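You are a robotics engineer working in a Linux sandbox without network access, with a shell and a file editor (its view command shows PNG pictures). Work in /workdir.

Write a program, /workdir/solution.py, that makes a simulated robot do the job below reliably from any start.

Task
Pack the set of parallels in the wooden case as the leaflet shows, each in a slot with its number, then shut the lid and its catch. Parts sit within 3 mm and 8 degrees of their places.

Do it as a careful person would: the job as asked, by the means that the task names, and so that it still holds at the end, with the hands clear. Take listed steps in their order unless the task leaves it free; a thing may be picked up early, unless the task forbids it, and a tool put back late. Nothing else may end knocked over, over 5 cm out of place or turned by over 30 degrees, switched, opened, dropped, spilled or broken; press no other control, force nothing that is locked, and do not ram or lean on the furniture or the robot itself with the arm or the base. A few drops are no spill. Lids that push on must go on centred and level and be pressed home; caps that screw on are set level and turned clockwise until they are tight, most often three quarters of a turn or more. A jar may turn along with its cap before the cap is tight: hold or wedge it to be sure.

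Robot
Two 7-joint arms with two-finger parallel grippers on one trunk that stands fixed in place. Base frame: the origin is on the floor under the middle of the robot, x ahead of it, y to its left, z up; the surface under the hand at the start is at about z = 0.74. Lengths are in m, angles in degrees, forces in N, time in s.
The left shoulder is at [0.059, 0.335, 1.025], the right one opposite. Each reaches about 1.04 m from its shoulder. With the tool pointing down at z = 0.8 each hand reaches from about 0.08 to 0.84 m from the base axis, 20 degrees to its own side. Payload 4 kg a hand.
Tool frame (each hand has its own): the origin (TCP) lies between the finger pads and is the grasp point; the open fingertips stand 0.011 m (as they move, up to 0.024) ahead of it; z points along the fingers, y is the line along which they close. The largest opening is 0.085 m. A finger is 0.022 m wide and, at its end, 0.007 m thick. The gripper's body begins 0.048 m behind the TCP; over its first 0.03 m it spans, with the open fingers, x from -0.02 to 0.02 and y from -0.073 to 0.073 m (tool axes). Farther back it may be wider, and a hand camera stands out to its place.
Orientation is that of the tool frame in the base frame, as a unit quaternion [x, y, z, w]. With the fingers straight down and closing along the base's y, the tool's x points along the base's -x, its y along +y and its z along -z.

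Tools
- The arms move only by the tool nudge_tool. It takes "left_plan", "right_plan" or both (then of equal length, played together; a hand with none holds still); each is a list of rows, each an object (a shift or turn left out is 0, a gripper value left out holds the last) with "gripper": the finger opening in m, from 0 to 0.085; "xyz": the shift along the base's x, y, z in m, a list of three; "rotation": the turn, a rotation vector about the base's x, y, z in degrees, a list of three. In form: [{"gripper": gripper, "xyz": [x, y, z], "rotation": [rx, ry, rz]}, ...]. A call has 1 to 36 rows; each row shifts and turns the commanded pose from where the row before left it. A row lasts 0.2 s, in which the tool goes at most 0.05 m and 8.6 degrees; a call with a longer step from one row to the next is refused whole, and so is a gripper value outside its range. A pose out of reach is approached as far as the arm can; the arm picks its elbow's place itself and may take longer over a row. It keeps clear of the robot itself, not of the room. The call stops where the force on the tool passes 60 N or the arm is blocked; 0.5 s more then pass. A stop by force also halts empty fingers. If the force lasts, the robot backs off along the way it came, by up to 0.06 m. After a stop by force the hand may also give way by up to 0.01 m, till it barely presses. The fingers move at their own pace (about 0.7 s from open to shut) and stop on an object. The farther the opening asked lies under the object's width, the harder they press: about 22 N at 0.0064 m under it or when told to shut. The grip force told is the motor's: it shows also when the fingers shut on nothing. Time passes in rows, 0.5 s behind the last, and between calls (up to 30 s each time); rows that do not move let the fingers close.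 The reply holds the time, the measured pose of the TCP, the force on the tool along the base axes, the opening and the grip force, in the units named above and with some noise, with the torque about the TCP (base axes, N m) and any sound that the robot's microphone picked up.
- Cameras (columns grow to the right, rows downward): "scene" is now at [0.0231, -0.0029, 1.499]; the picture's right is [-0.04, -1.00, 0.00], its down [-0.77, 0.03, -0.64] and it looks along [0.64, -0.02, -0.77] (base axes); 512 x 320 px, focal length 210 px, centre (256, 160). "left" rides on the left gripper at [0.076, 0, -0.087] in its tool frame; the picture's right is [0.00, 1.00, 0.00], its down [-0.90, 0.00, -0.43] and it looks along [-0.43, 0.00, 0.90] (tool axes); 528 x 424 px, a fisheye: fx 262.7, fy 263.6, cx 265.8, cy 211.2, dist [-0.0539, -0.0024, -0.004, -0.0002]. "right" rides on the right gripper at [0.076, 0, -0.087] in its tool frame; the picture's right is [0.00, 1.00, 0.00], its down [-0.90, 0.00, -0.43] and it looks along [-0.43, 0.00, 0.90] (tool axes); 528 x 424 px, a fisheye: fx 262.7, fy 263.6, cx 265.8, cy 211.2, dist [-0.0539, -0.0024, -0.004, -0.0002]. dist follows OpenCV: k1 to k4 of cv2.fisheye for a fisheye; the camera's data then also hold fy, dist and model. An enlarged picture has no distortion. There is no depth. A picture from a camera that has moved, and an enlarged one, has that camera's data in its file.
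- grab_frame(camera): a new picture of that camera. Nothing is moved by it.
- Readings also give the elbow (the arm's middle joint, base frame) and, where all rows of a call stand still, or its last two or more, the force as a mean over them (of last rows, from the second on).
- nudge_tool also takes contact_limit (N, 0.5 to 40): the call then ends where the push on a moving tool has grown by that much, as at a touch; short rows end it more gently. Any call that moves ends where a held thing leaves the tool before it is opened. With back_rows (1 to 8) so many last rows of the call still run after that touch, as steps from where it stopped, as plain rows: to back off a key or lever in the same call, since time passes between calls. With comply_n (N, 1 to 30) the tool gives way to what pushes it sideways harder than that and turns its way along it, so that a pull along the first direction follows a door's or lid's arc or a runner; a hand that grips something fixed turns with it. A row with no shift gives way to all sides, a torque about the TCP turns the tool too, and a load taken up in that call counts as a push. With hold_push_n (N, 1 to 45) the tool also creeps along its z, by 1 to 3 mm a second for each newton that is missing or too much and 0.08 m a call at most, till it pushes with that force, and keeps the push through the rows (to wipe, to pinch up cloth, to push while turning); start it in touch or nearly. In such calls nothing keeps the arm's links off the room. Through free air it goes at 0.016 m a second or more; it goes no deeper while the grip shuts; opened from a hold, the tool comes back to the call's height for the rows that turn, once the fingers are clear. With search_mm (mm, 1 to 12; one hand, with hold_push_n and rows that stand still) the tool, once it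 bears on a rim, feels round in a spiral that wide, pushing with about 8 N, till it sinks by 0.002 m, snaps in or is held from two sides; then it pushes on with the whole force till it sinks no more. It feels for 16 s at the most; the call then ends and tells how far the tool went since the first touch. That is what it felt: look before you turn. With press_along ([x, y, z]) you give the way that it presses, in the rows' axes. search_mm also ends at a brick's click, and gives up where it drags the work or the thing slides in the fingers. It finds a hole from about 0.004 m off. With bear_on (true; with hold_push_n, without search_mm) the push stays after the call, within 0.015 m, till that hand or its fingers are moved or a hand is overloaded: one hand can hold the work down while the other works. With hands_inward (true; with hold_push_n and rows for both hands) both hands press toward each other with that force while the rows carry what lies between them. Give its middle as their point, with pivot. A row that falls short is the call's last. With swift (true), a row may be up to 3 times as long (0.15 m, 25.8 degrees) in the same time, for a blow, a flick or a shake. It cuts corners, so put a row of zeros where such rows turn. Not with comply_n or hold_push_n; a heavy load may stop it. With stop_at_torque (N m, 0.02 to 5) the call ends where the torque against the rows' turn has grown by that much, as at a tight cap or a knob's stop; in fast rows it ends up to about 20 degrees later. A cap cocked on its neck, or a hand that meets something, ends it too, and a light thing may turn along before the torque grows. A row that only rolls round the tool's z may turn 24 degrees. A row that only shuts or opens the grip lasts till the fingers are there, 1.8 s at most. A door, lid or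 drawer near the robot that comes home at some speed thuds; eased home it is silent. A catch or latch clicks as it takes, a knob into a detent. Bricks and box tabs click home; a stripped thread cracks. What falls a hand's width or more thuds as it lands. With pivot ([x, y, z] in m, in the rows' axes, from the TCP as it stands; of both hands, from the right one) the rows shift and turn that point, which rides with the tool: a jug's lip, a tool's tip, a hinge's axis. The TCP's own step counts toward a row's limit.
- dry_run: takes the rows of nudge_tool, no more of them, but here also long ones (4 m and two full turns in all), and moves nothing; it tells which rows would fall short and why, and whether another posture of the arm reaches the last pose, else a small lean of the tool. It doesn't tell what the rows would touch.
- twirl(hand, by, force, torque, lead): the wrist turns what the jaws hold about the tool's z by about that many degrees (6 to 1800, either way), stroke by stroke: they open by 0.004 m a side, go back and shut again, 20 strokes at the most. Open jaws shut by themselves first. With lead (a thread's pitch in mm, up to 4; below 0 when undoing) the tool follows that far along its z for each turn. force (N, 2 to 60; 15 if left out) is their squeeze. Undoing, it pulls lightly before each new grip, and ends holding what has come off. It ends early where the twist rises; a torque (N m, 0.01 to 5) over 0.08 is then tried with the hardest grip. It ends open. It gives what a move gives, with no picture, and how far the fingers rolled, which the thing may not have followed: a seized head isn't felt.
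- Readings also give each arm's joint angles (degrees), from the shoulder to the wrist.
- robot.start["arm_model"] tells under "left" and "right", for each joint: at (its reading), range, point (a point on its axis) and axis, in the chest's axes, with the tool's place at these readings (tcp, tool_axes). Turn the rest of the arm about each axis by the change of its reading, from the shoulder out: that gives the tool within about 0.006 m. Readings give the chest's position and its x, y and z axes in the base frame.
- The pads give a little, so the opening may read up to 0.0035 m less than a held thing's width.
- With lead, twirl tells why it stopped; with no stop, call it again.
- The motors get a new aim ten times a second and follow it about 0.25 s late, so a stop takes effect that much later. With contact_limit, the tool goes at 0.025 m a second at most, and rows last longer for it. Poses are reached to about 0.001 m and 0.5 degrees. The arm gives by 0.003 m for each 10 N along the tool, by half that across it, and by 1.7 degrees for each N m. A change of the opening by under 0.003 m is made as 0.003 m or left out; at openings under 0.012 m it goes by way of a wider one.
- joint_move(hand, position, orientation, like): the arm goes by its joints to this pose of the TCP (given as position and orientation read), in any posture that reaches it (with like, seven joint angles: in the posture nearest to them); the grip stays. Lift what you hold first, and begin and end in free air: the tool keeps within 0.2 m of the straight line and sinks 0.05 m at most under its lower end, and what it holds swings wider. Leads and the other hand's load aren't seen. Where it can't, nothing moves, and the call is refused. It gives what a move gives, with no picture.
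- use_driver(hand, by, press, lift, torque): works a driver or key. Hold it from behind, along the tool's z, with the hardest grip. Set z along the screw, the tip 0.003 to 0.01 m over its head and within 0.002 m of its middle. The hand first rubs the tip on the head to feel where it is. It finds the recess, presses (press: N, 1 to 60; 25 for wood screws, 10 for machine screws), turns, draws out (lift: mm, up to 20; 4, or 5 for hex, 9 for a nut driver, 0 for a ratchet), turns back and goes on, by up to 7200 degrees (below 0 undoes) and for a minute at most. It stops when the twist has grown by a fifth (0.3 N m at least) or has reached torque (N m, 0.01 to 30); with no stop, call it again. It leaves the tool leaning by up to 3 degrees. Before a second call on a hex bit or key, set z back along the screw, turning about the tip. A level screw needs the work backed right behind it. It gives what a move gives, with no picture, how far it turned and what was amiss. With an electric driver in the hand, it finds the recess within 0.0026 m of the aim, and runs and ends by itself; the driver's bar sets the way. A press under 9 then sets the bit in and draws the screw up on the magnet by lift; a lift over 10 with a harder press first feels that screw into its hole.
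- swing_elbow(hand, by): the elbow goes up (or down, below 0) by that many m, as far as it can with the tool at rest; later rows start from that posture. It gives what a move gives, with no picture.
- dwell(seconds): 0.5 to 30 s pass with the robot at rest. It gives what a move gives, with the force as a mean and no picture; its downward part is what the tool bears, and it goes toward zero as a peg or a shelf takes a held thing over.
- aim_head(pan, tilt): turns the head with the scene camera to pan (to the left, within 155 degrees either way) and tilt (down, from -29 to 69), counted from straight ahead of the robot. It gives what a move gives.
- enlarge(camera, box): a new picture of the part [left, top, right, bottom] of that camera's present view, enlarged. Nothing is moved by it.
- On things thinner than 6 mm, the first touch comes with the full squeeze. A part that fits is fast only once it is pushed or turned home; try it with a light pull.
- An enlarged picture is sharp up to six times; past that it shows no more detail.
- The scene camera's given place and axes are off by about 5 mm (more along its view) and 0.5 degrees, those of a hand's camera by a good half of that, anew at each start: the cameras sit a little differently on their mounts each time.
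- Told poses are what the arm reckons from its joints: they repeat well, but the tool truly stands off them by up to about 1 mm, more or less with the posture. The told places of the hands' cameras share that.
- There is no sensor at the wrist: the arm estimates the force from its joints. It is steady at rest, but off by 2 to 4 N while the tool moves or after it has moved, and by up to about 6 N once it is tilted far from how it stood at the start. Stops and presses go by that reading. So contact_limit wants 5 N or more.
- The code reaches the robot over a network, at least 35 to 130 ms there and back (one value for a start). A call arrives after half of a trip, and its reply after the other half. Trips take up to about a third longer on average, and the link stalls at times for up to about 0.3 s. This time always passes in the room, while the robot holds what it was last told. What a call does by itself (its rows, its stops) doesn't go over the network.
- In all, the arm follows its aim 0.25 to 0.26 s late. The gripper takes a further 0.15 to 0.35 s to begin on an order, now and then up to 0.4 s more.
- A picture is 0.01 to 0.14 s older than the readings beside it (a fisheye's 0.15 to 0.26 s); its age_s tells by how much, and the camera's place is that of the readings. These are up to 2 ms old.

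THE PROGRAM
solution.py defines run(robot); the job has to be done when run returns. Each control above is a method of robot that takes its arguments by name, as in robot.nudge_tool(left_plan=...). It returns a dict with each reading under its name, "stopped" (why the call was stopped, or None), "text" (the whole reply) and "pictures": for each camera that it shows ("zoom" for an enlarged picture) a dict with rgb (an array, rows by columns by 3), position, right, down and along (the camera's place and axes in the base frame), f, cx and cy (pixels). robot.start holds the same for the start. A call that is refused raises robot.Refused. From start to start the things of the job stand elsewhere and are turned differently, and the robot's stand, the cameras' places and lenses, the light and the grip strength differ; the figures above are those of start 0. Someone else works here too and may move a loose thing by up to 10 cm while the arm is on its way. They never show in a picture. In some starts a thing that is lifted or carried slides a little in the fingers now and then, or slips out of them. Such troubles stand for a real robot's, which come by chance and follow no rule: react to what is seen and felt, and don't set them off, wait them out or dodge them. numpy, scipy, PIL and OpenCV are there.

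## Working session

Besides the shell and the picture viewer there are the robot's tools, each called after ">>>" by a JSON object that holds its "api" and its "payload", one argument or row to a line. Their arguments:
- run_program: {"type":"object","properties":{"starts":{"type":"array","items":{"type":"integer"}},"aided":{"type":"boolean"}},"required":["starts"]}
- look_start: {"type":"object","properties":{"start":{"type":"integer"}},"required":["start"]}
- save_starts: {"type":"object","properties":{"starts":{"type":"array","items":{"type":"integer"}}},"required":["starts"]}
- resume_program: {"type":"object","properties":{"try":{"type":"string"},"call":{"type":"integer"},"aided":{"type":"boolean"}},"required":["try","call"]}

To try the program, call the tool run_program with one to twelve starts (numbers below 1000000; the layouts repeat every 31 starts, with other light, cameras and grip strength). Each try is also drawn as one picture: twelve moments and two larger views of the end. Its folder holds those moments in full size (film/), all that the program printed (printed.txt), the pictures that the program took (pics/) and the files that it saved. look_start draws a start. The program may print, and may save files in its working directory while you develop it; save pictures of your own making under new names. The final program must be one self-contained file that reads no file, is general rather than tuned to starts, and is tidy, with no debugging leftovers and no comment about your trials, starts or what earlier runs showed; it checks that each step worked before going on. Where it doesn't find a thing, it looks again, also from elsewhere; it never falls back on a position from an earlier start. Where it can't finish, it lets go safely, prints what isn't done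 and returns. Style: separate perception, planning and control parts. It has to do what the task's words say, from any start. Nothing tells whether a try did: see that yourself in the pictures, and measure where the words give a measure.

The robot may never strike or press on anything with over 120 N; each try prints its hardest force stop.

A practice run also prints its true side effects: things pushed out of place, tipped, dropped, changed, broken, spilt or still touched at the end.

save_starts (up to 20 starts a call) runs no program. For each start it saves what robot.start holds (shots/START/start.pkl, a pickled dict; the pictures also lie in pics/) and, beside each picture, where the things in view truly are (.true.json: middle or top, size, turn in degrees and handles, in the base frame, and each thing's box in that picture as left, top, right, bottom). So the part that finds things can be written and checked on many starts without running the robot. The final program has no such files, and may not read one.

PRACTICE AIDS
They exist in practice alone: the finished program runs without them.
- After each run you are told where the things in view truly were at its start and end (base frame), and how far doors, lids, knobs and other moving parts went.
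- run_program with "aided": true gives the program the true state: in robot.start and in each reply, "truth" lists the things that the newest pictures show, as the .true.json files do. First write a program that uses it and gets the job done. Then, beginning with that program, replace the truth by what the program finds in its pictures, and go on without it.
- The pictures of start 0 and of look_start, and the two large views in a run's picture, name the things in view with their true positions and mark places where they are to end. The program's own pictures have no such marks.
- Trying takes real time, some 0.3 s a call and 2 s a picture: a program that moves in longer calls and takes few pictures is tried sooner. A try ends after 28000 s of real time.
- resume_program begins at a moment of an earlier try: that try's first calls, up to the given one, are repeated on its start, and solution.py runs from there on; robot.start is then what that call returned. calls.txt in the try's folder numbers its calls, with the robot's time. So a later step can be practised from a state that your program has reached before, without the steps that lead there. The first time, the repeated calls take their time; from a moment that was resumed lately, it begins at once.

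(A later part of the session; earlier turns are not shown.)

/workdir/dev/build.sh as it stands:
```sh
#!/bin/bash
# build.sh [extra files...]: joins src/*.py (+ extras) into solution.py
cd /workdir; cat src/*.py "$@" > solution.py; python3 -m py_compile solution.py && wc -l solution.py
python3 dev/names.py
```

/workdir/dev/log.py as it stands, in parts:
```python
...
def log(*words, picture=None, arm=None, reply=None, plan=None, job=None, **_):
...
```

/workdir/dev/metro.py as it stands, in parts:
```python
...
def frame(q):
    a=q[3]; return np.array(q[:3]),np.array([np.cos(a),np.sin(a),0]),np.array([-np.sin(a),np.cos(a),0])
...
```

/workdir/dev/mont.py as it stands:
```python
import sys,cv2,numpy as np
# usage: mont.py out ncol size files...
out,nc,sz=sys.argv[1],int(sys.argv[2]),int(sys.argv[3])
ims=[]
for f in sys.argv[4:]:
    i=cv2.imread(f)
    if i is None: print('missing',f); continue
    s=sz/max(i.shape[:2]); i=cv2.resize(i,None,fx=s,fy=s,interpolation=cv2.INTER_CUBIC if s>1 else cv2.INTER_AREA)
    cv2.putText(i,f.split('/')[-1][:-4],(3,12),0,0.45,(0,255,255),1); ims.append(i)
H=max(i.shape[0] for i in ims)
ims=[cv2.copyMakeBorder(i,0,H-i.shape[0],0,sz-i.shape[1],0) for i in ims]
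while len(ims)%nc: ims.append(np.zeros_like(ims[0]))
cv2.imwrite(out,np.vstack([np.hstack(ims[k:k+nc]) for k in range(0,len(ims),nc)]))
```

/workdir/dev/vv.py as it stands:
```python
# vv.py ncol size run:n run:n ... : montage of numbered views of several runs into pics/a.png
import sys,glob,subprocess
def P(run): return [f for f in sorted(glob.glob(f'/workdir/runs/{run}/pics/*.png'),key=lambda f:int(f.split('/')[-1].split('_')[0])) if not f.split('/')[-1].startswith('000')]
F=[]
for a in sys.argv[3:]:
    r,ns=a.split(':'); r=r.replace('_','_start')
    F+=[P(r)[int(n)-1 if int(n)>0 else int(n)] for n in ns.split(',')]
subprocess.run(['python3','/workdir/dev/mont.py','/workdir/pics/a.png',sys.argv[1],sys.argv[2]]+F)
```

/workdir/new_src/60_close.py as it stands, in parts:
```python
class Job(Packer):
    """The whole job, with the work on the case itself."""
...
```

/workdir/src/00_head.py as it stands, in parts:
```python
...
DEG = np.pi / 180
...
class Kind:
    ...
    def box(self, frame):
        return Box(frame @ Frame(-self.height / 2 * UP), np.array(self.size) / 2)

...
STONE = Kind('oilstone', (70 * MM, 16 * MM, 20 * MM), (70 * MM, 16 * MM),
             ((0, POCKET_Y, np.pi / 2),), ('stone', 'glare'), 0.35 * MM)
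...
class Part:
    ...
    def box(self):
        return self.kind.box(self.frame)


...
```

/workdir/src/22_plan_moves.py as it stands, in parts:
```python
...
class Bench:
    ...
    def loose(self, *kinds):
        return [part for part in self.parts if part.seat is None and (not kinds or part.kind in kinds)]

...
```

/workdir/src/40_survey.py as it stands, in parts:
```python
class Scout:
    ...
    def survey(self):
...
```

```bash
cd /workdir && grep -n "grab_frame\|enlarge" runs/048_start355/calls.txt | awk '{printf "%s:%s ", NR, $2}' | cut -c1-1500; echo; python3 dev/vv.py 5 380 048_355:-20,-19,-18,-17,-16,-15,-14,-13,-12,-11,-10,-9,-8,-7,-6,-5,-4,-3,-2,-1; tail -70 runs/048_start355/calls.txt | tr '\n' ';'
```

```text
1:7.3 2:14.4 3:17.1 4:24.5 5:30.0 6:39.7 7:46.3 8:55.9 9:61.7 10:80.5 11:86.3 12:102.9 13:105.0 14:107.6 15:111.3 16:128.7 17:134.1 18:136.2 19:139.8 20:147.1 21:158.8 22:161.9 23:174.2 24:182.6 25:192.9 26:195.8 27:208.6 28:219.8 29:225.1 30:227.2 31:228.8 32:234.8 33:240.2 34:250.7 35:254.2 36:267.8 37:277.5 38:288.1 39:291.4 40:304.2 41:313.9 42:328.8 43:331.8 44:345.1 45:353.6 46:363.9 47:366.9 48:379.7 49:383.4 50:392.6 51:395.6 52:408.1 53:415.9 54:424.6 55:427.4 56:440.3 57:443.7 58:451.8 59:454.8 60:467.5 61:475.7 62:484.0 63:486.9 64:500.1 65:503.6 66:512.0 67:515.0 68:528.2 69:536.0 70:549.1 71:551.9 72:564.7 73:568.0 74:577.1 75:580.0 76:593.6 77:602.0 78:612.4 79:615.2 80:628.8 81:631.7 82:640.4 83:643.4 84:656.9 85:664.2 86:679.2 87:682.0 88:695.9 89:701.5 90:717.0 91:728.7 92:731.6 93:754.2 94:764.0 95:766.8 96:780.2 97:816.8 

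351 682.0 s enlarge;352 683.7 s nudge_tool;353 684.9 s nudge_tool;354 687.5 s nudge_tool;355 689.2 s nudge_tool;356 690.2 s nudge_tool;357 692.4 s nudge_tool;358 693.5 s nudge_tool;359 695.9 s nudge_tool;360 695.9 s enlarge;361 699.6 s nudge_tool;362 701.4 s swing_elbow;363 701.5 s enlarge;364 703.5 s nudge_tool;365 704.8 s nudge_tool;366 706.9 s nudge_tool;367 711.1 s nudge_tool;368 713.0 s nudge_tool;369 714.4 s nudge_tool;370 715.5 s nudge_tool;371 716.9 s nudge_tool;372 717.0 s enlarge;373 719.0 s nudge_tool;374 720.4 s nudge_tool;375 722.4 s nudge_tool;376 728.7 s nudge_tool;377 728.7 s enlarge;378 731.6 s nudge_tool;379 731.6 s enlarge;380 733.3 s nudge_tool;381 734.5 s nudge_tool;382 737.0 s nudge_tool;383 738.8 s nudge_tool;384 740.0 s nudge_tool;385 742.2 s nudge_tool;386 744.1 s nudge_tool;387 745.3 s nudge_tool;388 750.4 s nudge_tool;389 754.1 s nudge_tool;390 754.2 s enlarge;391 756.4 s nudge_tool;392 757.8 s nudge_tool;393 759.7 s nudge_tool;394 763.9 s nudge_tool;395 764.0 s enlarge;396 766.7 s nudge_tool;397 766.8 s enlarge;398 768.2 s nudge_tool;399 769.4 s nudge_tool;400 772.0 s nudge_tool;401 773.8 s nudge_tool;402 774.7 s nudge_tool;403 776.7 s nudge_tool;404 778.0 s nudge_tool;405 780.2 s nudge_tool;406 780.2 s enlarge;407 785.5 s nudge_tool;408 787.8 s nudge_tool;409 789.3 s nudge_tool;410 806.5 s nudge_tool;411 810.1 s nudge_tool;412 812.3 s nudge_tool;413 814.4 s nudge_tool;414 816.8 s nudge_tool;415 816.8 s enlarge;416 820.0 s nudge_tool;417 823.9 s nudge_tool;418 825.1 s nudge_tool;419 826.9 s nudge_tool;420 830.8 s nudge_tool;
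```

View /workdir/pics/a.png

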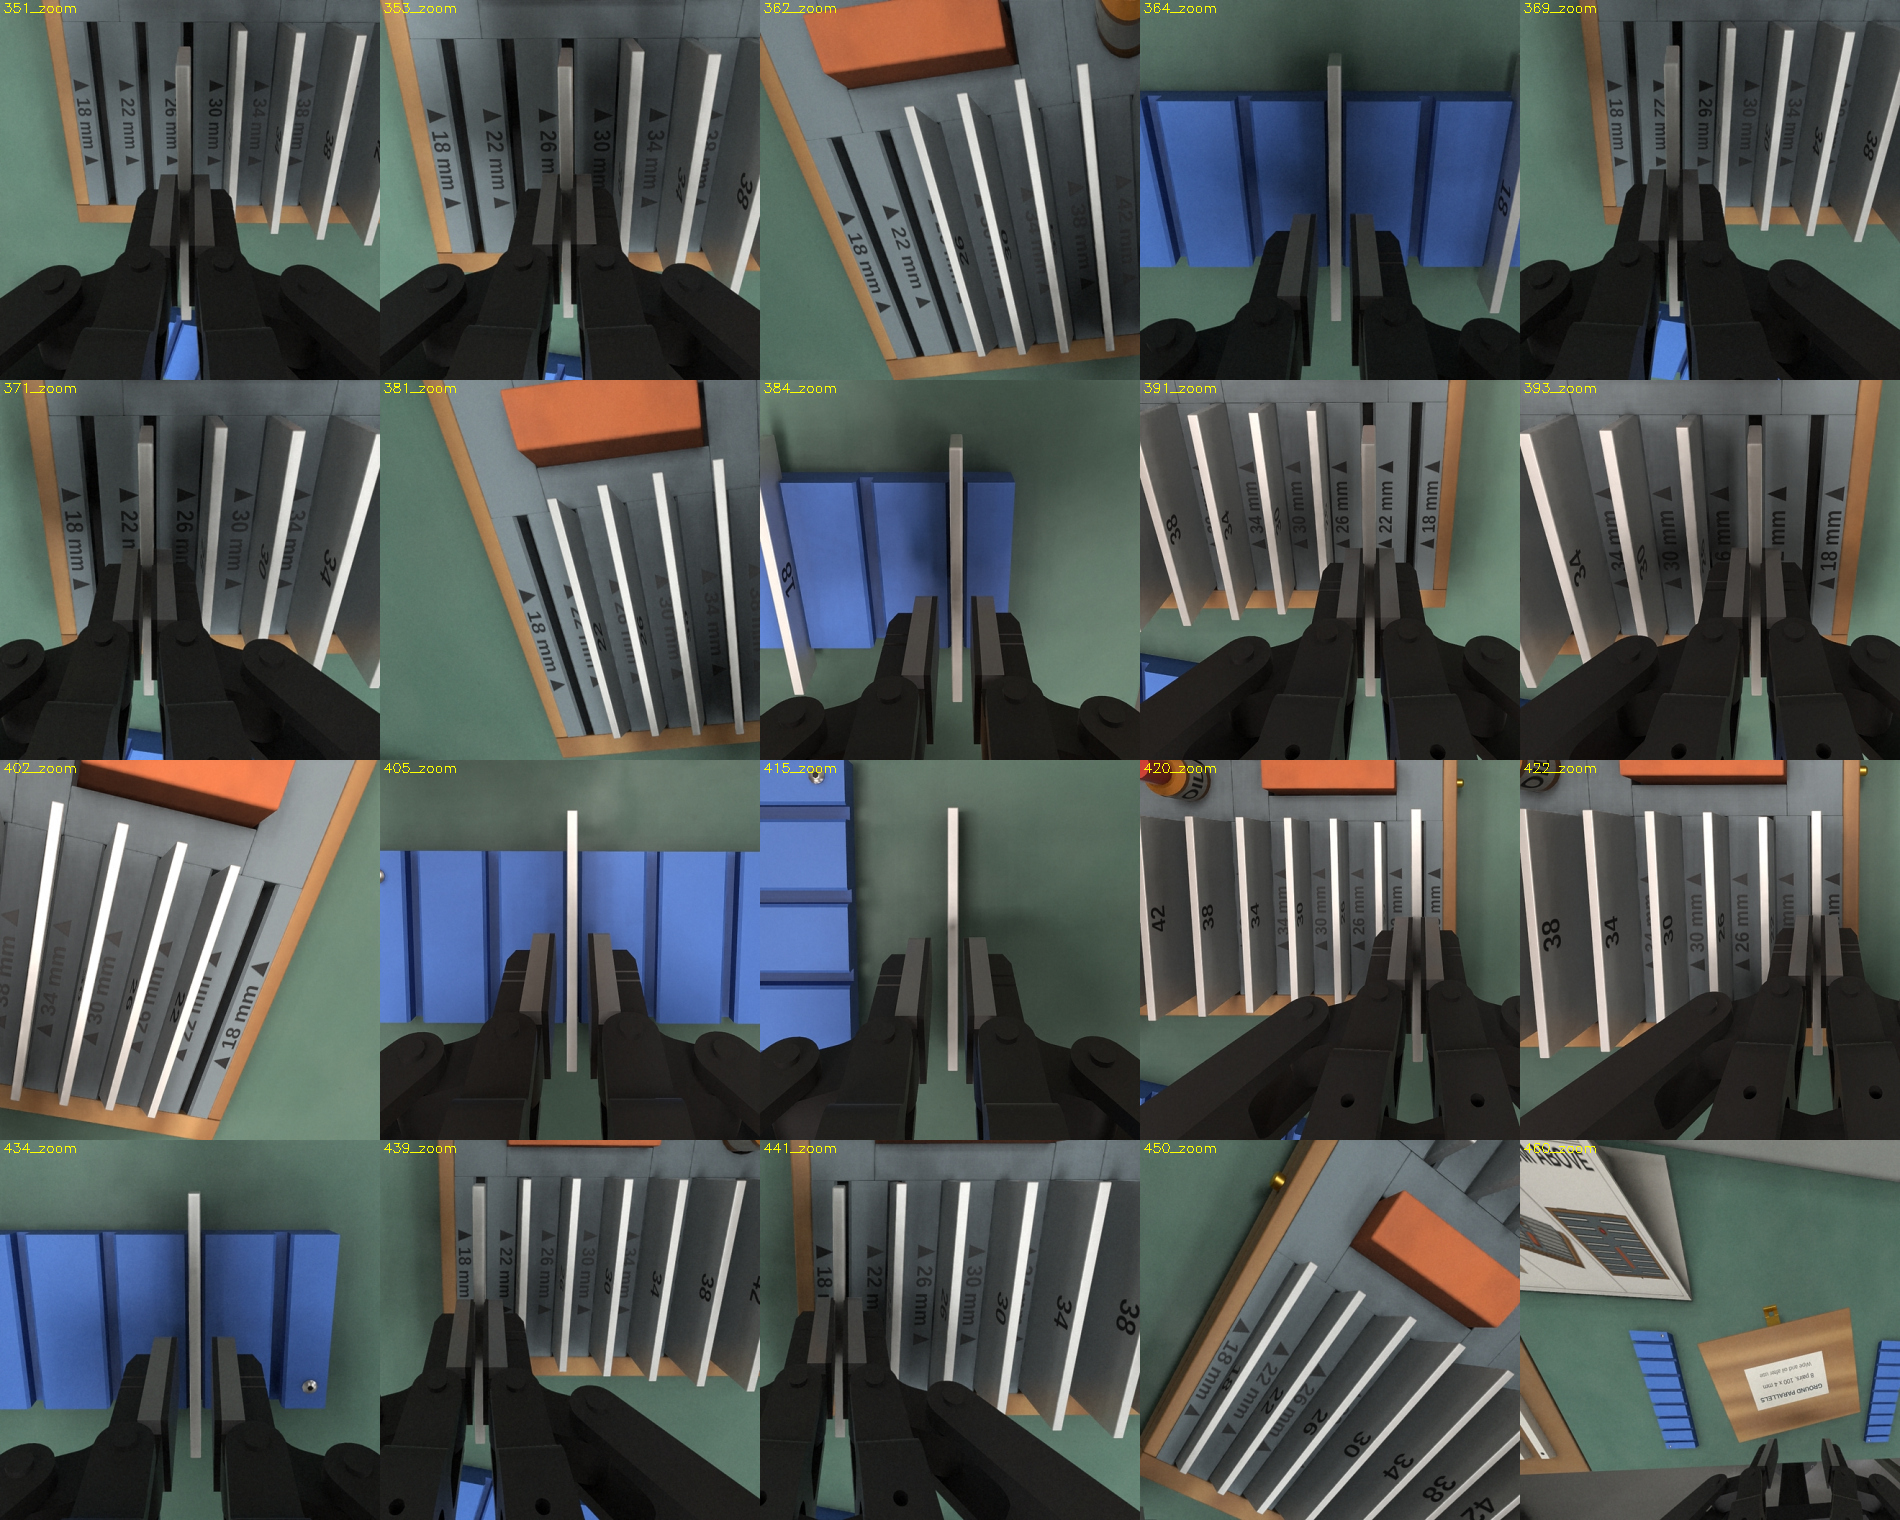

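```bash
cd /workdir && cat > /tmp/survey_stone.py <<'EOF'

def run(robot):
    global TIME_LIMIT
    TIME_LIMIT = 135.0
    job = Job(robot)
    log(job=job)
    search = job.search
    job.search = lambda kind, **k: search(kind, **k) if kind is STONE else None
    try:
        job.survey()
    except Hopeless:
        print('not found')
    print([(p.box().frame.p.round(3), round(p.frame.yaw / DEG)) for p in job.bench.loose(STONE)])
EOF
dev/build.sh dev/log.py /tmp/survey_stone.py; sed -n 1,140p src/10_see.py; grep -n "def vantages" -A42 src/*.py; grep -n "def eyes_around" -A14 src/*.py
```

```text
2905 solution.py
ATTR? arm shape 1242
# ======================================================================================
# Perception
# ======================================================================================
def hues(rgb):
    """How red and how blue colours are against their green."""
    rgb = np.log(np.asarray(rgb, np.float32) + 12)
    return rgb[..., [0, 2]] - rgb[..., 1:2]


def bench_tint(view):
    """The hue of the green bench top in a camera; all other hues are told from it.

    Of the hues that are common where the bench is, it is the least red and blue.
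    """
    points = Patch(Frame.level(0.65, 0.0, TABLE_Z), (0.25, 0.45), 4 * MM).points
    rgb = view.colours(points)
    hue, ticks = hues(rgb[view.shows(points) & (rgb.max(axis=-1) > 45)]), np.arange(-0.9, 0.9, 0.02)
    counts = cv2.GaussianBlur(np.histogram2d(*hue.T, bins=ticks)[0], (0, 0), 1.5)
    common = ticks[np.argwhere(counts > 0.15 * counts.max())] + 0.01
    tint = common[np.argmin(common @ [2, 1])]
    for _ in range(6):
        tint = np.median(hue[np.linalg.norm(hue - tint, axis=1) < 0.07], axis=0)
    return tint


class View:
    """One picture with its camera, which sits off its told place by the frame `mount`."""

    def __init__(self, picture, mount=None, tint=None, fingers=()):
        self.rgb = picture['rgb']
        axes = np.array([picture['right'], picture['down'], picture['along']]).T
        self.told = Frame(np.array(picture['position']), Rotation.from_matrix(axes).as_matrix())
        self.camera = self.told if mount is None else self.told @ mount
        self.focal = np.array([picture['f'], picture.get('fy', picture['f'])])
        self.centre = np.array([picture['cx'], picture['cy']]) - 0.5
        self.lens = picture['dist'] if picture.get('model') == 'fisheye' else None
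        self.tint, self.fingers = tint, list(fingers)

    def pixels(self, seen):
        """The pixels of points given in the camera's frame."""
        if self.lens is None:
            return self.centre + self.focal * seen[..., :2] / np.maximum(seen[..., 2:], 1e-4)
        off = np.linalg.norm(seen[..., :2], axis=-1, keepdims=True) + 1e-9
        angle = np.minimum(np.arctan2(off, seen[..., 2:]), 1.4)
        bent = angle * np.polyval(np.r_[self.lens[::-1], 1.0], angle ** 2)
        return self.centre + self.focal * bent * seen[..., :2] / off

    def project(self, points):
        return self.pixels(self.camera.local(points))

    def at_height(self, points, z):
        """Where the sight lines to the points pass at a height."""
        sight = points - self.camera.p
        return self.camera.p + sight * (z - self.camera.p[2]) / sight[..., 2:]

    def shows(self, points, screens=(), border=2):
        """Whether points lie in the picture, hidden neither by the fingers nor by the screens."""
        pixels, size = self.project(points), np.array(self.rgb.shape[1::-1])
        shown = np.all((pixels > border) & (pixels < size - 1 - border), axis=-1)
        for box in self.fingers + list(screens):
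            shown &= ~box.hides(self.camera.p, points)
        return shown

    def sample(self, image, points):
        """An image of this view at a two-dimensional array of points; zero outside it."""
        return cv2.remap(image, self.project(points).astype(np.float32), None, cv2.INTER_LINEAR)

    def colours(self, points):
        return self.sample(self.rgb.astype(np.float32), points)

    @cached_property
    def colour_names(self):
        """The name of each pixel's colour; 'glare' is a warm one too bright to tell how red it is."""
        rgb = cv2.GaussianBlur(self.rgb.astype(np.float32), (0, 0), 1.0)
        misses = np.linalg.norm(hues(rgb)[:, :, None] - self.tint - list(HUES.values()), axis=-1)
        names = np.array(list(HUES))[misses.argmin(axis=-1)]
        names[(names == 'wood') & (rgb[..., 0] > 245)] = 'glare'
        names[rgb.min(axis=-1) > 230] = 'steel'
        names[rgb.max(axis=-1) < 35] = 'black'
        return names

    def mask(self, colours):
        """An image that is 1 where the picture has one of the named colours."""
        return np.float32(np.isin(self.colour_names, colours))

    @cached_property
    def slopes(self):
        """The products xx, xy and yy of how the colours change along x and y of the picture."""
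        rgb = cv2.GaussianBlur(np.log(self.rgb.astype(np.float32) + 25), (0, 0), 1.1)
        y, x = np.gradient(rgb, axis=(0, 1))
        return np.dstack([(a * b).mean(axis=-1) for a, b in ((x, x), (x, y), (y, y))])

    def edges(self, points, along):
        """How clearly, from 0 to 1, an edge runs through the points in the given directions."""
        u, v = np.moveaxis(unit(self.project(points + MM * along) - self.project(points) + 1e-9), -1, 0)
        xx, xy, yy = np.moveaxis(self.sample(self.slopes, points), -1, 0)
        astray = np.clip(u * u * xx + 2 * u * v * xy + v * v * yy, 0, xx + yy)
        slope = np.maximum(np.sqrt(xx + yy - astray) - np.sqrt(astray), 0)
        return slope / (slope + 0.06)

    @cached_property
    def lines(self):
        """The long straight lines in an enlarged picture, each as the rays to its two ends."""
        finder, rgb = cv2.createLineSegmentDetector(cv2.LSD_REFINE_STD, 0.6), self.rgb.astype(np.float32)
        images = [90 * (brightness(rgb) - 2.7), 100 * (hues(cv2.blur(rgb, (3, 3)))[..., 0] + 1)]
        found = [finder.detect(np.clip(image, 0, 255).astype(np.uint8))[0] for image in images]
        ends = np.vstack([np.zeros((0, 1, 4))] + [f for f in found if f is not None]).reshape(-1, 2, 2)
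        ends = ends[np.argsort(-np.linalg.norm(ends[:, 0] - ends[:, 1], axis=1))[:110]]
        return np.dstack([(ends - self.centre) / self.focal, np.ones(ends.shape[:2])]) @ self.camera.R.T


class Patch:
    """A rectangle in a frame's xy plane, as a grid on which pictures are laid flat."""

    def __init__(self, frame, half, step):
        self.frame, self.step = frame, step
        self.count = np.round(np.array(half) / step).astype(int)
        x, y = np.meshgrid(*[np.arange(-n, n + 1) * step for n in self.count])
        self.xy = np.stack([x, y], axis=-1)
        self.points = frame(np.stack([x, y, 0 * x], axis=-1))

    def point(self, column, row):
        return self.frame(np.r_[(np.array([column, row]) - self.count) * self.step, 0.0])


def brightness(rgb):
    return np.log(rgb.mean(axis=-1) + 12.0).astype(np.float32)


def peak(scores):
    """The height of a score map's peak, and its column and row to a fraction of a cell."""
    row, column = np.unravel_index(np.argmax(scores), scores.shape)
    place = []
    for line, k in ((scores[row], column), (scores[:, column], row)):
        inner = 0 < k < len(line) - 1
        bend = 2 * line[k] - line[k - 1] - line[k + 1] if inner else 0.0
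        place.append(k + (0.5 * (line[k + 1] - line[k - 1]) / bend if bend > 0 else 0.0))
    return scores[row, column], place


src/20_plan.py:270:def vantages(reach, now, points, eyes, balls, boxes, screens, yaws=None):
src/20_plan.py-271-    """Poses from which the hand's camera looks down on the points, the handiest first."""
src/20_plan.py-272-    out = reach.outward(points.mean(axis=0))
src/20_plan.py-273-    yaws = out + np.arange(-150, 151, 30) * DEG if yaws is None else yaws
src/20_plan.py-274-    marks = np.vstack([points, points.mean(axis=0) + 0.3 * (points - points.mean(axis=0))])
src/20_plan.py-275-    hidden = [np.any([box.hides(eye, marks) for box in screens], axis=0) for eye, _ in eyes]
src/20_plan.py-276-    eyes = [(eye, cost + lost.mean()) for (eye, cost), lost in zip(eyes, hidden)
src/20_plan.py-277-            if lost[len(points):].mean() < 0.55]
src/20_plan.py-278-    table = [np.r_[eye, out + wrap(yaw - out), lean * DEG * heading(out)[:2], cost + 0.003 * lean]
src/20_plan.py-279-             for (eye, cost), yaw, lean in itertools.product(eyes, yaws, range(0, 41, 10))]
src/20_plan.py-280-    if not table:
src/20_plan.py-281-        return
src/20_plan.py-282-    poses, costs = np.array(table)[:, :6], np.array(table)[:, 6]
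src/20_plan.py-283-    axes = pose_axes(poses)
src/20_plan.py-284-    rays = unit((points[None] - poses[:, None, :3]) @ (axes @ CAMERA_AXES))
src/20_plan.py-285-    shown = np.mean((rays[..., 2] > np.cos(52 * DEG)) & (np.abs(rays[..., 1] + 0.24) < 0.42), axis=1)
src/20_plan.py-286-    poses[:, :3] -= axes @ CAMERA_PLACE
src/20_plan.py-287-    costs = costs + 0.3 * pose_distance(now, poses) + 0.5 * (1 - shown)
src/20_plan.py-288-    usable = np.flatnonzero((reach.slack(poses) > 0.2) & (shown > 0.6))
src/20_plan.py-289-    for k in usable[np.argsort(costs[usable])]:
src/20_plan.py-290-        if reach.clearance(poses[k], balls, boxes)[0] > CLEARANCE:
src/20_plan.py-291-            yield poses[k]
src/20_plan.py-292-
src/20_plan.py-293-
src/20_plan.py:263:def eyes_around(point, height, sides=None, slant=0.42):
src/20_plan.py-264-    """Places for a camera that looks down on a point at a slant from some sides."""
src/20_plan.py-265-    sides = [heading(a * DEG) for a in range(0, 360, 60)] if sides is None else sides
src/20_plan.py-266-    return [(point + more * height * (UP + slant * side), 0.4 * (more - 1))
src/20_plan.py-267-            for side in sides for more in (1, 1.3, 1.7)]
src/20_plan.py-268-
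src/20_plan.py-269-
src/20_plan.py-270-def vantages(reach, now, points, eyes, balls, boxes, screens, yaws=None):
src/20_plan.py-271-    """Poses from which the hand's camera looks down on the points, the handiest first."""
src/20_plan.py-272-    out = reach.outward(points.mean(axis=0))
src/20_plan.py-273-    yaws = out + np.arange(-150, 151, 30) * DEG if yaws is None else yaws
src/20_plan.py-274-    marks = np.vstack([points, points.mean(axis=0) + 0.3 * (points - points.mean(axis=0))])
src/20_plan.py-275-    hidden = [np.any([box.hides(eye, marks) for box in screens], axis=0) for eye, _ in eyes]
src/20_plan.py-276-    eyes = [(eye, cost + lost.mean()) for (eye, cost), lost in zip(eyes, hidden)
src/20_plan.py-277-            if lost[len(points):].mean() < 0.55]
```

>>> {"api": "run_program", "payload": {
  "starts": [361,20,51,82,113,144,175,206],
  "aided": true
}}

```text
start 361: the program ran to its end; ended at 174 s after 64 calls; force stops 0; side effects: none; picture: runs/049_start361/film.png
truly, at the start (base frame, m): wooden case middle [0.68, 0.027, 0.754], turned 178.0 degrees; steel parallel middle [0.486, 0.245, 0.76], turned -90.0 degrees; steel parallel middle [0.518, 0.245, 0.756], turned -90.0 degrees; steel parallel middle [0.55, 0.245, 0.766], turned -90.0 degrees; steel parallel middle [0.582, 0.245, 0.758], turned -90.0 degrees; steel parallel middle [0.614, 0.245, 0.764], turned -90.0 degrees; steel parallel middle [0.646, 0.245, 0.77], turned -90.0 degrees; steel parallel middle [0.678, 0.245, 0.762], turned -90.0 degrees; steel parallel middle [0.71, 0.245, 0.768], turned -90.0 degrees; steel parallel middle [0.486, -0.295, 0.758], turned -90.0 degrees; steel parallel middle [0.518, -0.295, 0.762], turned -90.0 degrees; steel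 parallel middle [0.55, -0.295, 0.756], turned -90.0 degrees; steel parallel middle [0.582, -0.295, 0.768], turned -90.0 degrees; steel parallel middle [0.614, -0.295, 0.76], turned -90.0 degrees; steel parallel middle [0.646, -0.295, 0.766], turned -90.0 degrees; steel parallel middle [0.678, -0.295, 0.77], turned -90.0 degrees
truly, at the end (base frame, m): wooden case middle [0.68, 0.027, 0.754], turned 178.0 degrees; steel parallel middle [0.486, 0.245, 0.76], turned -90.0 degrees; steel parallel middle [0.518, 0.245, 0.756], turned -90.0 degrees; steel parallel middle [0.55, 0.245, 0.766], turned -90.0 degrees; steel parallel middle [0.582, 0.245, 0.758], turned -90.0 degrees; steel parallel middle [0.614, 0.245, 0.764], turned -90.0 degrees; steel parallel middle [0.646, 0.245, 0.77], turned -90.0 degrees; steel parallel middle [0.678, 0.245, 0.762], turned -90.0 degrees; steel parallel middle [0.71, 0.245, 0.768], turned -90.0 degrees; steel parallel middle [0.486, -0.295, 0.758], turned -90.0 degrees; steel parallel middle [0.518, -0.295, 0.762], turned -90.0 degrees; steel parallel middle [0.55, -0.295, 0.756], turned -90.0 degrees; steel parallel middle [0.582, -0.295, 0.768], turned -90.0 degrees; steel parallel middle [0.614, -0.295, 0.76], turned -90.0 degrees; steel parallel middle [0.646, -0.295, 0.766], turned -90.0 degrees; steel parallel middle [0.678, -0.295, 0.77], turned -90.0 degrees
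not found
[]

start 20: the program ran to its end; ended at 108 s after 36 calls; force stops 0; side effects: none; picture: runs/049_start20/film.png
truly, at the start (base frame, m): wooden case middle [0.68, 0.027, 0.754], turned 178.0 degrees; steel parallel middle [0.486, 0.245, 0.76], turned -90.0 degrees; steel parallel middle [0.518, 0.245, 0.756], turned -90.0 degrees; steel parallel middle [0.55, 0.245, 0.766], turned -90.0 degrees; steel parallel middle [0.582, 0.245, 0.758], turned -90.0 degrees; steel parallel middle [0.614, 0.245, 0.764], turned -90.0 degrees; steel parallel middle [0.646, 0.245, 0.77], turned -90.0 degrees; steel parallel middle [0.678, 0.245, 0.762], turned -90.0 degrees; steel parallel middle [0.71, 0.245, 0.768], turned -90.0 degrees; steel parallel middle [0.486, -0.295, 0.758], turned -90.0 degrees; steel parallel middle [0.518, -0.295, 0.762], turned -90.0 degrees; steel parallel middle [0.55, -0.295, 0.756], turned -90.0 degrees; steel parallel middle [0.582, -0.295, 0.768], turned -90.0 degrees; steel parallel middle [0.614, -0.295, 0.76], turned -90.0 degrees; steel parallel middle [0.646, -0.295, 0.766], turned -90.0 degrees; steel parallel middle [0.678, -0.295, 0.77], turned -90.0 degrees
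truly, at the end (base frame, m): wooden case middle [0.68, 0.027, 0.754], turned 178.0 degrees; steel parallel middle [0.486, 0.245, 0.76], turned -90.0 degrees; steel parallel middle [0.518, 0.245, 0.756], turned -90.0 degrees; steel parallel middle [0.55, 0.245, 0.766], turned -90.0 degrees; steel parallel middle [0.582, 0.245, 0.758], turned -90.0 degrees; steel parallel middle [0.614, 0.245, 0.764], turned -90.0 degrees; steel parallel middle [0.646, 0.245, 0.77], turned -90.0 degrees; steel parallel middle [0.678, 0.245, 0.762], turned -90.0 degrees; steel parallel middle [0.71, 0.245, 0.768], turned -90.0 degrees; steel parallel middle [0.486, -0.295, 0.758], turned -90.0 degrees; steel parallel middle [0.518, -0.295, 0.762], turned -90.0 degrees; steel parallel middle [0.55, -0.295, 0.756], turned -90.0 degrees; steel parallel middle [0.582, -0.295, 0.768], turned -90.0 degrees; steel parallel middle [0.614, -0.295, 0.76], turned -90.0 degrees; steel parallel middle [0.646, -0.295, 0.766], turned -90.0 degrees; steel parallel middle [0.678, -0.295, 0.77], turned -90.0 degrees
[(array([ 0.595, -0.137,  0.75 ]), 133)]

start 51: the program ran to its end; ended at 118 s after 37 calls; force stops 0; side effects: none; picture: runs/049_start51/film.png
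truly, at the start (base frame, m): wooden case middle [0.68, 0.027, 0.754], turned 178.0 degrees; steel parallel middle [0.486, 0.245, 0.76], turned -90.0 degrees; steel parallel middle [0.518, 0.245, 0.756], turned -90.0 degrees; steel parallel middle [0.55, 0.245, 0.766], turned -90.0 degrees; steel parallel middle [0.582, 0.245, 0.758], turned -90.0 degrees; steel parallel middle [0.614, 0.245, 0.764], turned -90.0 degrees; steel parallel middle [0.646, 0.245, 0.77], turned -90.0 degrees; steel parallel middle [0.678, 0.245, 0.762], turned -90.0 degrees; steel parallel middle [0.71, 0.245, 0.768], turned -90.0 degrees; steel parallel middle [0.486, -0.295, 0.758], turned -90.0 degrees; steel parallel middle [0.518, -0.295, 0.762], turned -90.0 degrees; steel parallel middle [0.55, -0.295, 0.756], turned -90.0 degrees; steel parallel middle [0.582, -0.295, 0.768], turned -90.0 degrees; steel parallel middle [0.614, -0.295, 0.76], turned -90.0 degrees; steel parallel middle [0.646, -0.295, 0.766], turned -90.0 degrees; steel parallel middle [0.678, -0.295, 0.77], turned -90.0 degrees
truly, at the end (base frame, m): wooden case middle [0.68, 0.027, 0.754], turned 178.0 degrees; steel parallel middle [0.486, 0.245, 0.76], turned -90.0 degrees; steel parallel middle [0.518, 0.245, 0.756], turned -90.0 degrees; steel parallel middle [0.55, 0.245, 0.766], turned -90.0 degrees; steel parallel middle [0.582, 0.245, 0.758], turned -90.0 degrees; steel parallel middle [0.614, 0.245, 0.764], turned -90.0 degrees; steel parallel middle [0.646, 0.245, 0.77], turned -90.0 degrees; steel parallel middle [0.678, 0.245, 0.762], turned -90.0 degrees; steel parallel middle [0.71, 0.245, 0.768], turned -90.0 degrees; steel parallel middle [0.486, -0.295, 0.758], turned -90.0 degrees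; steel parallel middle [0.518, -0.295, 0.762], turned -90.0 degrees; steel parallel middle [0.55, -0.295, 0.756], turned -90.0 degrees; steel parallel middle [0.582, -0.295, 0.768], turned -90.0 degrees; steel parallel middle [0.614, -0.295, 0.76], turned -90.0 degrees; steel parallel middle [0.646, -0.295, 0.766], turned -90.0 degrees; steel parallel middle [0.678, -0.295, 0.77], turned -90.0 degrees
[(array([ 0.595, -0.138,  0.75 ]), -47)]

start 82: the program ran to its end; ended at 157 s after 57 calls; force stops 0; side effects: none; picture: runs/049_start82/film.png
truly, at the start (base frame, m): wooden case middle [0.68, 0.027, 0.754], turned 178.0 degrees; steel parallel middle [0.486, 0.245, 0.76], turned -90.0 degrees; steel parallel middle [0.518, 0.245, 0.756], turned -90.0 degrees; steel parallel middle [0.55, 0.245, 0.766], turned -90.0 degrees; steel parallel middle [0.582, 0.245, 0.758], turned -90.0 degrees; steel parallel middle [0.614, 0.245, 0.764], turned -90.0 degrees; steel parallel middle [0.646, 0.245, 0.77], turned -90.0 degrees; steel parallel middle [0.678, 0.245, 0.762], turned -90.0 degrees; steel parallel middle [0.71, 0.245, 0.768], turned -90.0 degrees; steel parallel middle [0.486, -0.295, 0.758], turned -90.0 degrees; steel parallel middle [0.518, -0.295, 0.762], turned -90.0 degrees; steel parallel middle [0.55, -0.295, 0.756], turned -90.0 degrees; steel parallel middle [0.582, -0.295, 0.768], turned -90.0 degrees; steel parallel middle [0.614, -0.295, 0.76], turned -90.0 degrees; steel parallel middle [0.646, -0.295, 0.766], turned -90.0 degrees; steel parallel middle [0.678, -0.295, 0.77], turned -90.0 degrees
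truly, at the end (base frame, m): wooden case middle [0.68, 0.027, 0.754], turned 178.0 degrees; steel parallel middle [0.486, 0.245, 0.76], turned -90.0 degrees; steel parallel middle [0.518, 0.245, 0.756], turned -90.0 degrees; steel parallel middle [0.55, 0.245, 0.766], turned -90.0 degrees; steel parallel middle [0.582, 0.245, 0.758], turned -90.0 degrees; steel parallel middle [0.614, 0.245, 0.764], turned -90.0 degrees; steel parallel middle [0.646, 0.245, 0.77], turned -90.0 degrees; steel parallel middle [0.678, 0.245, 0.762], turned -90.0 degrees; steel parallel middle [0.71, 0.245, 0.768], turned -90.0 degrees; steel parallel middle [0.486, -0.295, 0.758], turned -90.0 degrees; steel parallel middle [0.518, -0.295, 0.762], turned -90.0 degrees; steel parallel middle [0.55, -0.295, 0.756], turned -90.0 degrees; steel parallel middle [0.582, -0.295, 0.768], turned -90.0 degrees; steel parallel middle [0.614, -0.295, 0.76], turned -90.0 degrees; steel parallel middle [0.646, -0.295, 0.766], turned -90.0 degrees; steel parallel middle [0.678, -0.295, 0.77], turned -90.0 degrees
not found
[]

start 113: the program ran to its end; ended at 105 s after 34 calls; force stops 0; side effects: none; picture: runs/049_start113/film.png
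truly, at the start (base frame, m): wooden case middle [0.68, 0.027, 0.754], turned 178.0 degrees; steel parallel middle [0.486, 0.245, 0.76], turned -90.0 degrees; steel parallel middle [0.518, 0.245, 0.756], turned -90.0 degrees; steel parallel middle [0.55, 0.245, 0.766], turned -90.0 degrees; steel parallel middle [0.582, 0.245, 0.758], turned -90.0 degrees; steel parallel middle [0.614, 0.245, 0.764], turned -90.0 degrees; steel parallel middle [0.646, 0.245, 0.77], turned -90.0 degrees; steel parallel middle [0.678, 0.245, 0.762], turned -90.0 degrees; steel parallel middle [0.71, 0.245, 0.768], turned -90.0 degrees; steel parallel middle [0.486, -0.295, 0.758], turned -90.0 degrees; steel parallel middle [0.518, -0.295, 0.762], turned -90.0 degrees; steel parallel middle [0.55, -0.295, 0.756], turned -90.0 degrees; steel parallel middle [0.582, -0.295, 0.768], turned -90.0 degrees; steel parallel middle [0.614, -0.295, 0.76], turned -90.0 degrees; steel parallel middle [0.646, -0.295, 0.766], turned -90.0 degrees; steel parallel middle [0.678, -0.295, 0.77], turned -90.0 degrees
truly, at the end (base frame, m): wooden case middle [0.68, 0.027, 0.754], turned 178.0 degrees; steel parallel middle [0.486, 0.245, 0.76], turned -90.0 degrees; steel parallel middle [0.518, 0.245, 0.756], turned -90.0 degrees; steel parallel middle [0.55, 0.245, 0.766], turned -90.0 degrees; steel parallel middle [0.582, 0.245, 0.758], turned -90.0 degrees; steel parallel middle [0.614, 0.245, 0.764], turned -90.0 degrees; steel parallel middle [0.646, 0.245, 0.77], turned -90.0 degrees; steel parallel middle [0.678, 0.245, 0.762], turned -90.0 degrees; steel parallel middle [0.71, 0.245, 0.768], turned -90.0 degrees; steel parallel middle [0.486, -0.295, 0.758], turned -90.0 degrees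; steel parallel middle [0.518, -0.295, 0.762], turned -90.0 degrees; steel parallel middle [0.55, -0.295, 0.756], turned -90.0 degrees; steel parallel middle [0.582, -0.295, 0.768], turned -90.0 degrees; steel parallel middle [0.614, -0.295, 0.76], turned -90.0 degrees; steel parallel middle [0.646, -0.295, 0.766], turned -90.0 degrees; steel parallel middle [0.678, -0.295, 0.77], turned -90.0 degrees
[(array([ 0.595, -0.138,  0.75 ]), 132)]

start 144: the program ran to its end; ended at 117 s after 37 calls; force stops 0; side effects: none; picture: runs/049_start144/film.png
truly, at the start (base frame, m): wooden case middle [0.68, 0.027, 0.754], turned 178.0 degrees; steel parallel middle [0.486, 0.245, 0.76], turned -90.0 degrees; steel parallel middle [0.518, 0.245, 0.756], turned -90.0 degrees; steel parallel middle [0.55, 0.245, 0.766], turned -90.0 degrees; steel parallel middle [0.582, 0.245, 0.758], turned -90.0 degrees; steel parallel middle [0.614, 0.245, 0.764], turned -90.0 degrees; steel parallel middle [0.646, 0.245, 0.77], turned -90.0 degrees; steel parallel middle [0.678, 0.245, 0.762], turned -90.0 degrees; steel parallel middle [0.71, 0.245, 0.768], turned -90.0 degrees; steel parallel middle [0.486, -0.295, 0.758], turned -90.0 degrees; steel parallel middle [0.518, -0.295, 0.762], turned -90.0 degrees; steel parallel middle [0.55, -0.295, 0.756], turned -90.0 degrees; steel parallel middle [0.582, -0.295, 0.768], turned -90.0 degrees; steel parallel middle [0.614, -0.295, 0.76], turned -90.0 degrees; steel parallel middle [0.646, -0.295, 0.766], turned -90.0 degrees; steel parallel middle [0.678, -0.295, 0.77], turned -90.0 degrees
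truly, at the end (base frame, m): wooden case middle [0.68, 0.027, 0.754], turned 178.0 degrees; steel parallel middle [0.486, 0.245, 0.76], turned -90.0 degrees; steel parallel middle [0.518, 0.245, 0.756], turned -90.0 degrees; steel parallel middle [0.55, 0.245, 0.766], turned -90.0 degrees; steel parallel middle [0.582, 0.245, 0.758], turned -90.0 degrees; steel parallel middle [0.614, 0.245, 0.764], turned -90.0 degrees; steel parallel middle [0.646, 0.245, 0.77], turned -90.0 degrees; steel parallel middle [0.678, 0.245, 0.762], turned -90.0 degrees; steel parallel middle [0.71, 0.245, 0.768], turned -90.0 degrees; steel parallel middle [0.486, -0.295, 0.758], turned -90.0 degrees; steel parallel middle [0.518, -0.295, 0.762], turned -90.0 degrees; steel parallel middle [0.55, -0.295, 0.756], turned -90.0 degrees; steel parallel middle [0.582, -0.295, 0.768], turned -90.0 degrees; steel parallel middle [0.614, -0.295, 0.76], turned -90.0 degrees; steel parallel middle [0.646, -0.295, 0.766], turned -90.0 degrees; steel parallel middle [0.678, -0.295, 0.77], turned -90.0 degrees
[(array([ 0.595, -0.138,  0.75 ]), 132)]

start 175: the program ran to its end; ended at 138 s after 48 calls; force stops 0; side effects: none; picture: runs/049_start175/film.png
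truly, at the start (base frame, m): wooden case middle [0.68, 0.027, 0.754], turned 178.0 degrees; steel parallel middle [0.486, 0.245, 0.76], turned -90.0 degrees; steel parallel middle [0.518, 0.245, 0.756], turned -90.0 degrees; steel parallel middle [0.55, 0.245, 0.766], turned -90.0 degrees; steel parallel middle [0.582, 0.245, 0.758], turned -90.0 degrees; steel parallel middle [0.614, 0.245, 0.764], turned -90.0 degrees; steel parallel middle [0.646, 0.245, 0.77], turned -90.0 degrees; steel parallel middle [0.678, 0.245, 0.762], turned -90.0 degrees; steel parallel middle [0.71, 0.245, 0.768], turned -90.0 degrees; steel parallel middle [0.486, -0.295, 0.758], turned -90.0 degrees; steel parallel middle [0.518, -0.295, 0.762], turned -90.0 degrees; steel parallel middle [0.55, -0.295, 0.756], turned -90.0 degrees; steel parallel middle [0.582, -0.295, 0.768], turned -90.0 degrees; steel parallel middle [0.614, -0.295, 0.76], turned -90.0 degrees; steel parallel middle [0.646, -0.295, 0.766], turned -90.0 degrees; steel parallel middle [0.678, -0.295, 0.77], turned -90.0 degrees
truly, at the end (base frame, m): wooden case middle [0.68, 0.027, 0.754], turned 178.0 degrees; steel parallel middle [0.486, 0.245, 0.76], turned -90.0 degrees; steel parallel middle [0.518, 0.245, 0.756], turned -90.0 degrees; steel parallel middle [0.55, 0.245, 0.766], turned -90.0 degrees; steel parallel middle [0.582, 0.245, 0.758], turned -90.0 degrees; steel parallel middle [0.614, 0.245, 0.764], turned -90.0 degrees; steel parallel middle [0.646, 0.245, 0.77], turned -90.0 degrees; steel parallel middle [0.678, 0.245, 0.762], turned -90.0 degrees; steel parallel middle [0.71, 0.245, 0.768], turned -90.0 degrees; steel parallel middle [0.486, -0.295, 0.758], turned -90.0 degrees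; steel parallel middle [0.518, -0.295, 0.762], turned -90.0 degrees; steel parallel middle [0.55, -0.295, 0.756], turned -90.0 degrees; steel parallel middle [0.582, -0.295, 0.768], turned -90.0 degrees; steel parallel middle [0.614, -0.295, 0.76], turned -90.0 degrees; steel parallel middle [0.646, -0.295, 0.766], turned -90.0 degrees; steel parallel middle [0.678, -0.295, 0.77], turned -90.0 degrees
not found
[]

start 206: the program ran to its end; ended at 108 s after 35 calls; force stops 0; side effects: none; picture: runs/049_start206/film.png
truly, at the start (base frame, m): wooden case middle [0.68, 0.027, 0.754], turned 178.0 degrees; steel parallel middle [0.486, 0.245, 0.76], turned -90.0 degrees; steel parallel middle [0.518, 0.245, 0.756], turned -90.0 degrees; steel parallel middle [0.55, 0.245, 0.766], turned -90.0 degrees; steel parallel middle [0.582, 0.245, 0.758], turned -90.0 degrees; steel parallel middle [0.614, 0.245, 0.764], turned -90.0 degrees; steel parallel middle [0.646, 0.245, 0.77], turned -90.0 degrees; steel parallel middle [0.678, 0.245, 0.762], turned -90.0 degrees; steel parallel middle [0.71, 0.245, 0.768], turned -90.0 degrees; steel parallel middle [0.486, -0.295, 0.758], turned -90.0 degrees; steel parallel middle [0.518, -0.295, 0.762], turned -90.0 degrees; steel parallel middle [0.55, -0.295, 0.756], turned -90.0 degrees; steel parallel middle [0.582, -0.295, 0.768], turned -90.0 degrees; steel parallel middle [0.614, -0.295, 0.76], turned -90.0 degrees; steel parallel middle [0.646, -0.295, 0.766], turned -90.0 degrees; steel parallel middle [0.678, -0.295, 0.77], turned -90.0 degrees
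truly, at the end (base frame, m): wooden case middle [0.68, 0.027, 0.754], turned 178.0 degrees; steel parallel middle [0.486, 0.245, 0.76], turned -90.0 degrees; steel parallel middle [0.518, 0.245, 0.756], turned -90.0 degrees; steel parallel middle [0.55, 0.245, 0.766], turned -90.0 degrees; steel parallel middle [0.582, 0.245, 0.758], turned -90.0 degrees; steel parallel middle [0.614, 0.245, 0.764], turned -90.0 degrees; steel parallel middle [0.646, 0.245, 0.77], turned -90.0 degrees; steel parallel middle [0.678, 0.245, 0.762], turned -90.0 degrees; steel parallel middle [0.71, 0.245, 0.768], turned -90.0 degrees; steel parallel middle [0.486, -0.295, 0.758], turned -90.0 degrees; steel parallel middle [0.518, -0.295, 0.762], turned -90.0 degrees; steel parallel middle [0.55, -0.295, 0.756], turned -90.0 degrees; steel parallel middle [0.582, -0.295, 0.768], turned -90.0 degrees; steel parallel middle [0.614, -0.295, 0.76], turned -90.0 degrees; steel parallel middle [0.646, -0.295, 0.766], turned -90.0 degrees; steel parallel middle [0.678, -0.295, 0.77], turned -90.0 degrees
[(array([ 0.597, -0.139,  0.75 ]), -48)]
```

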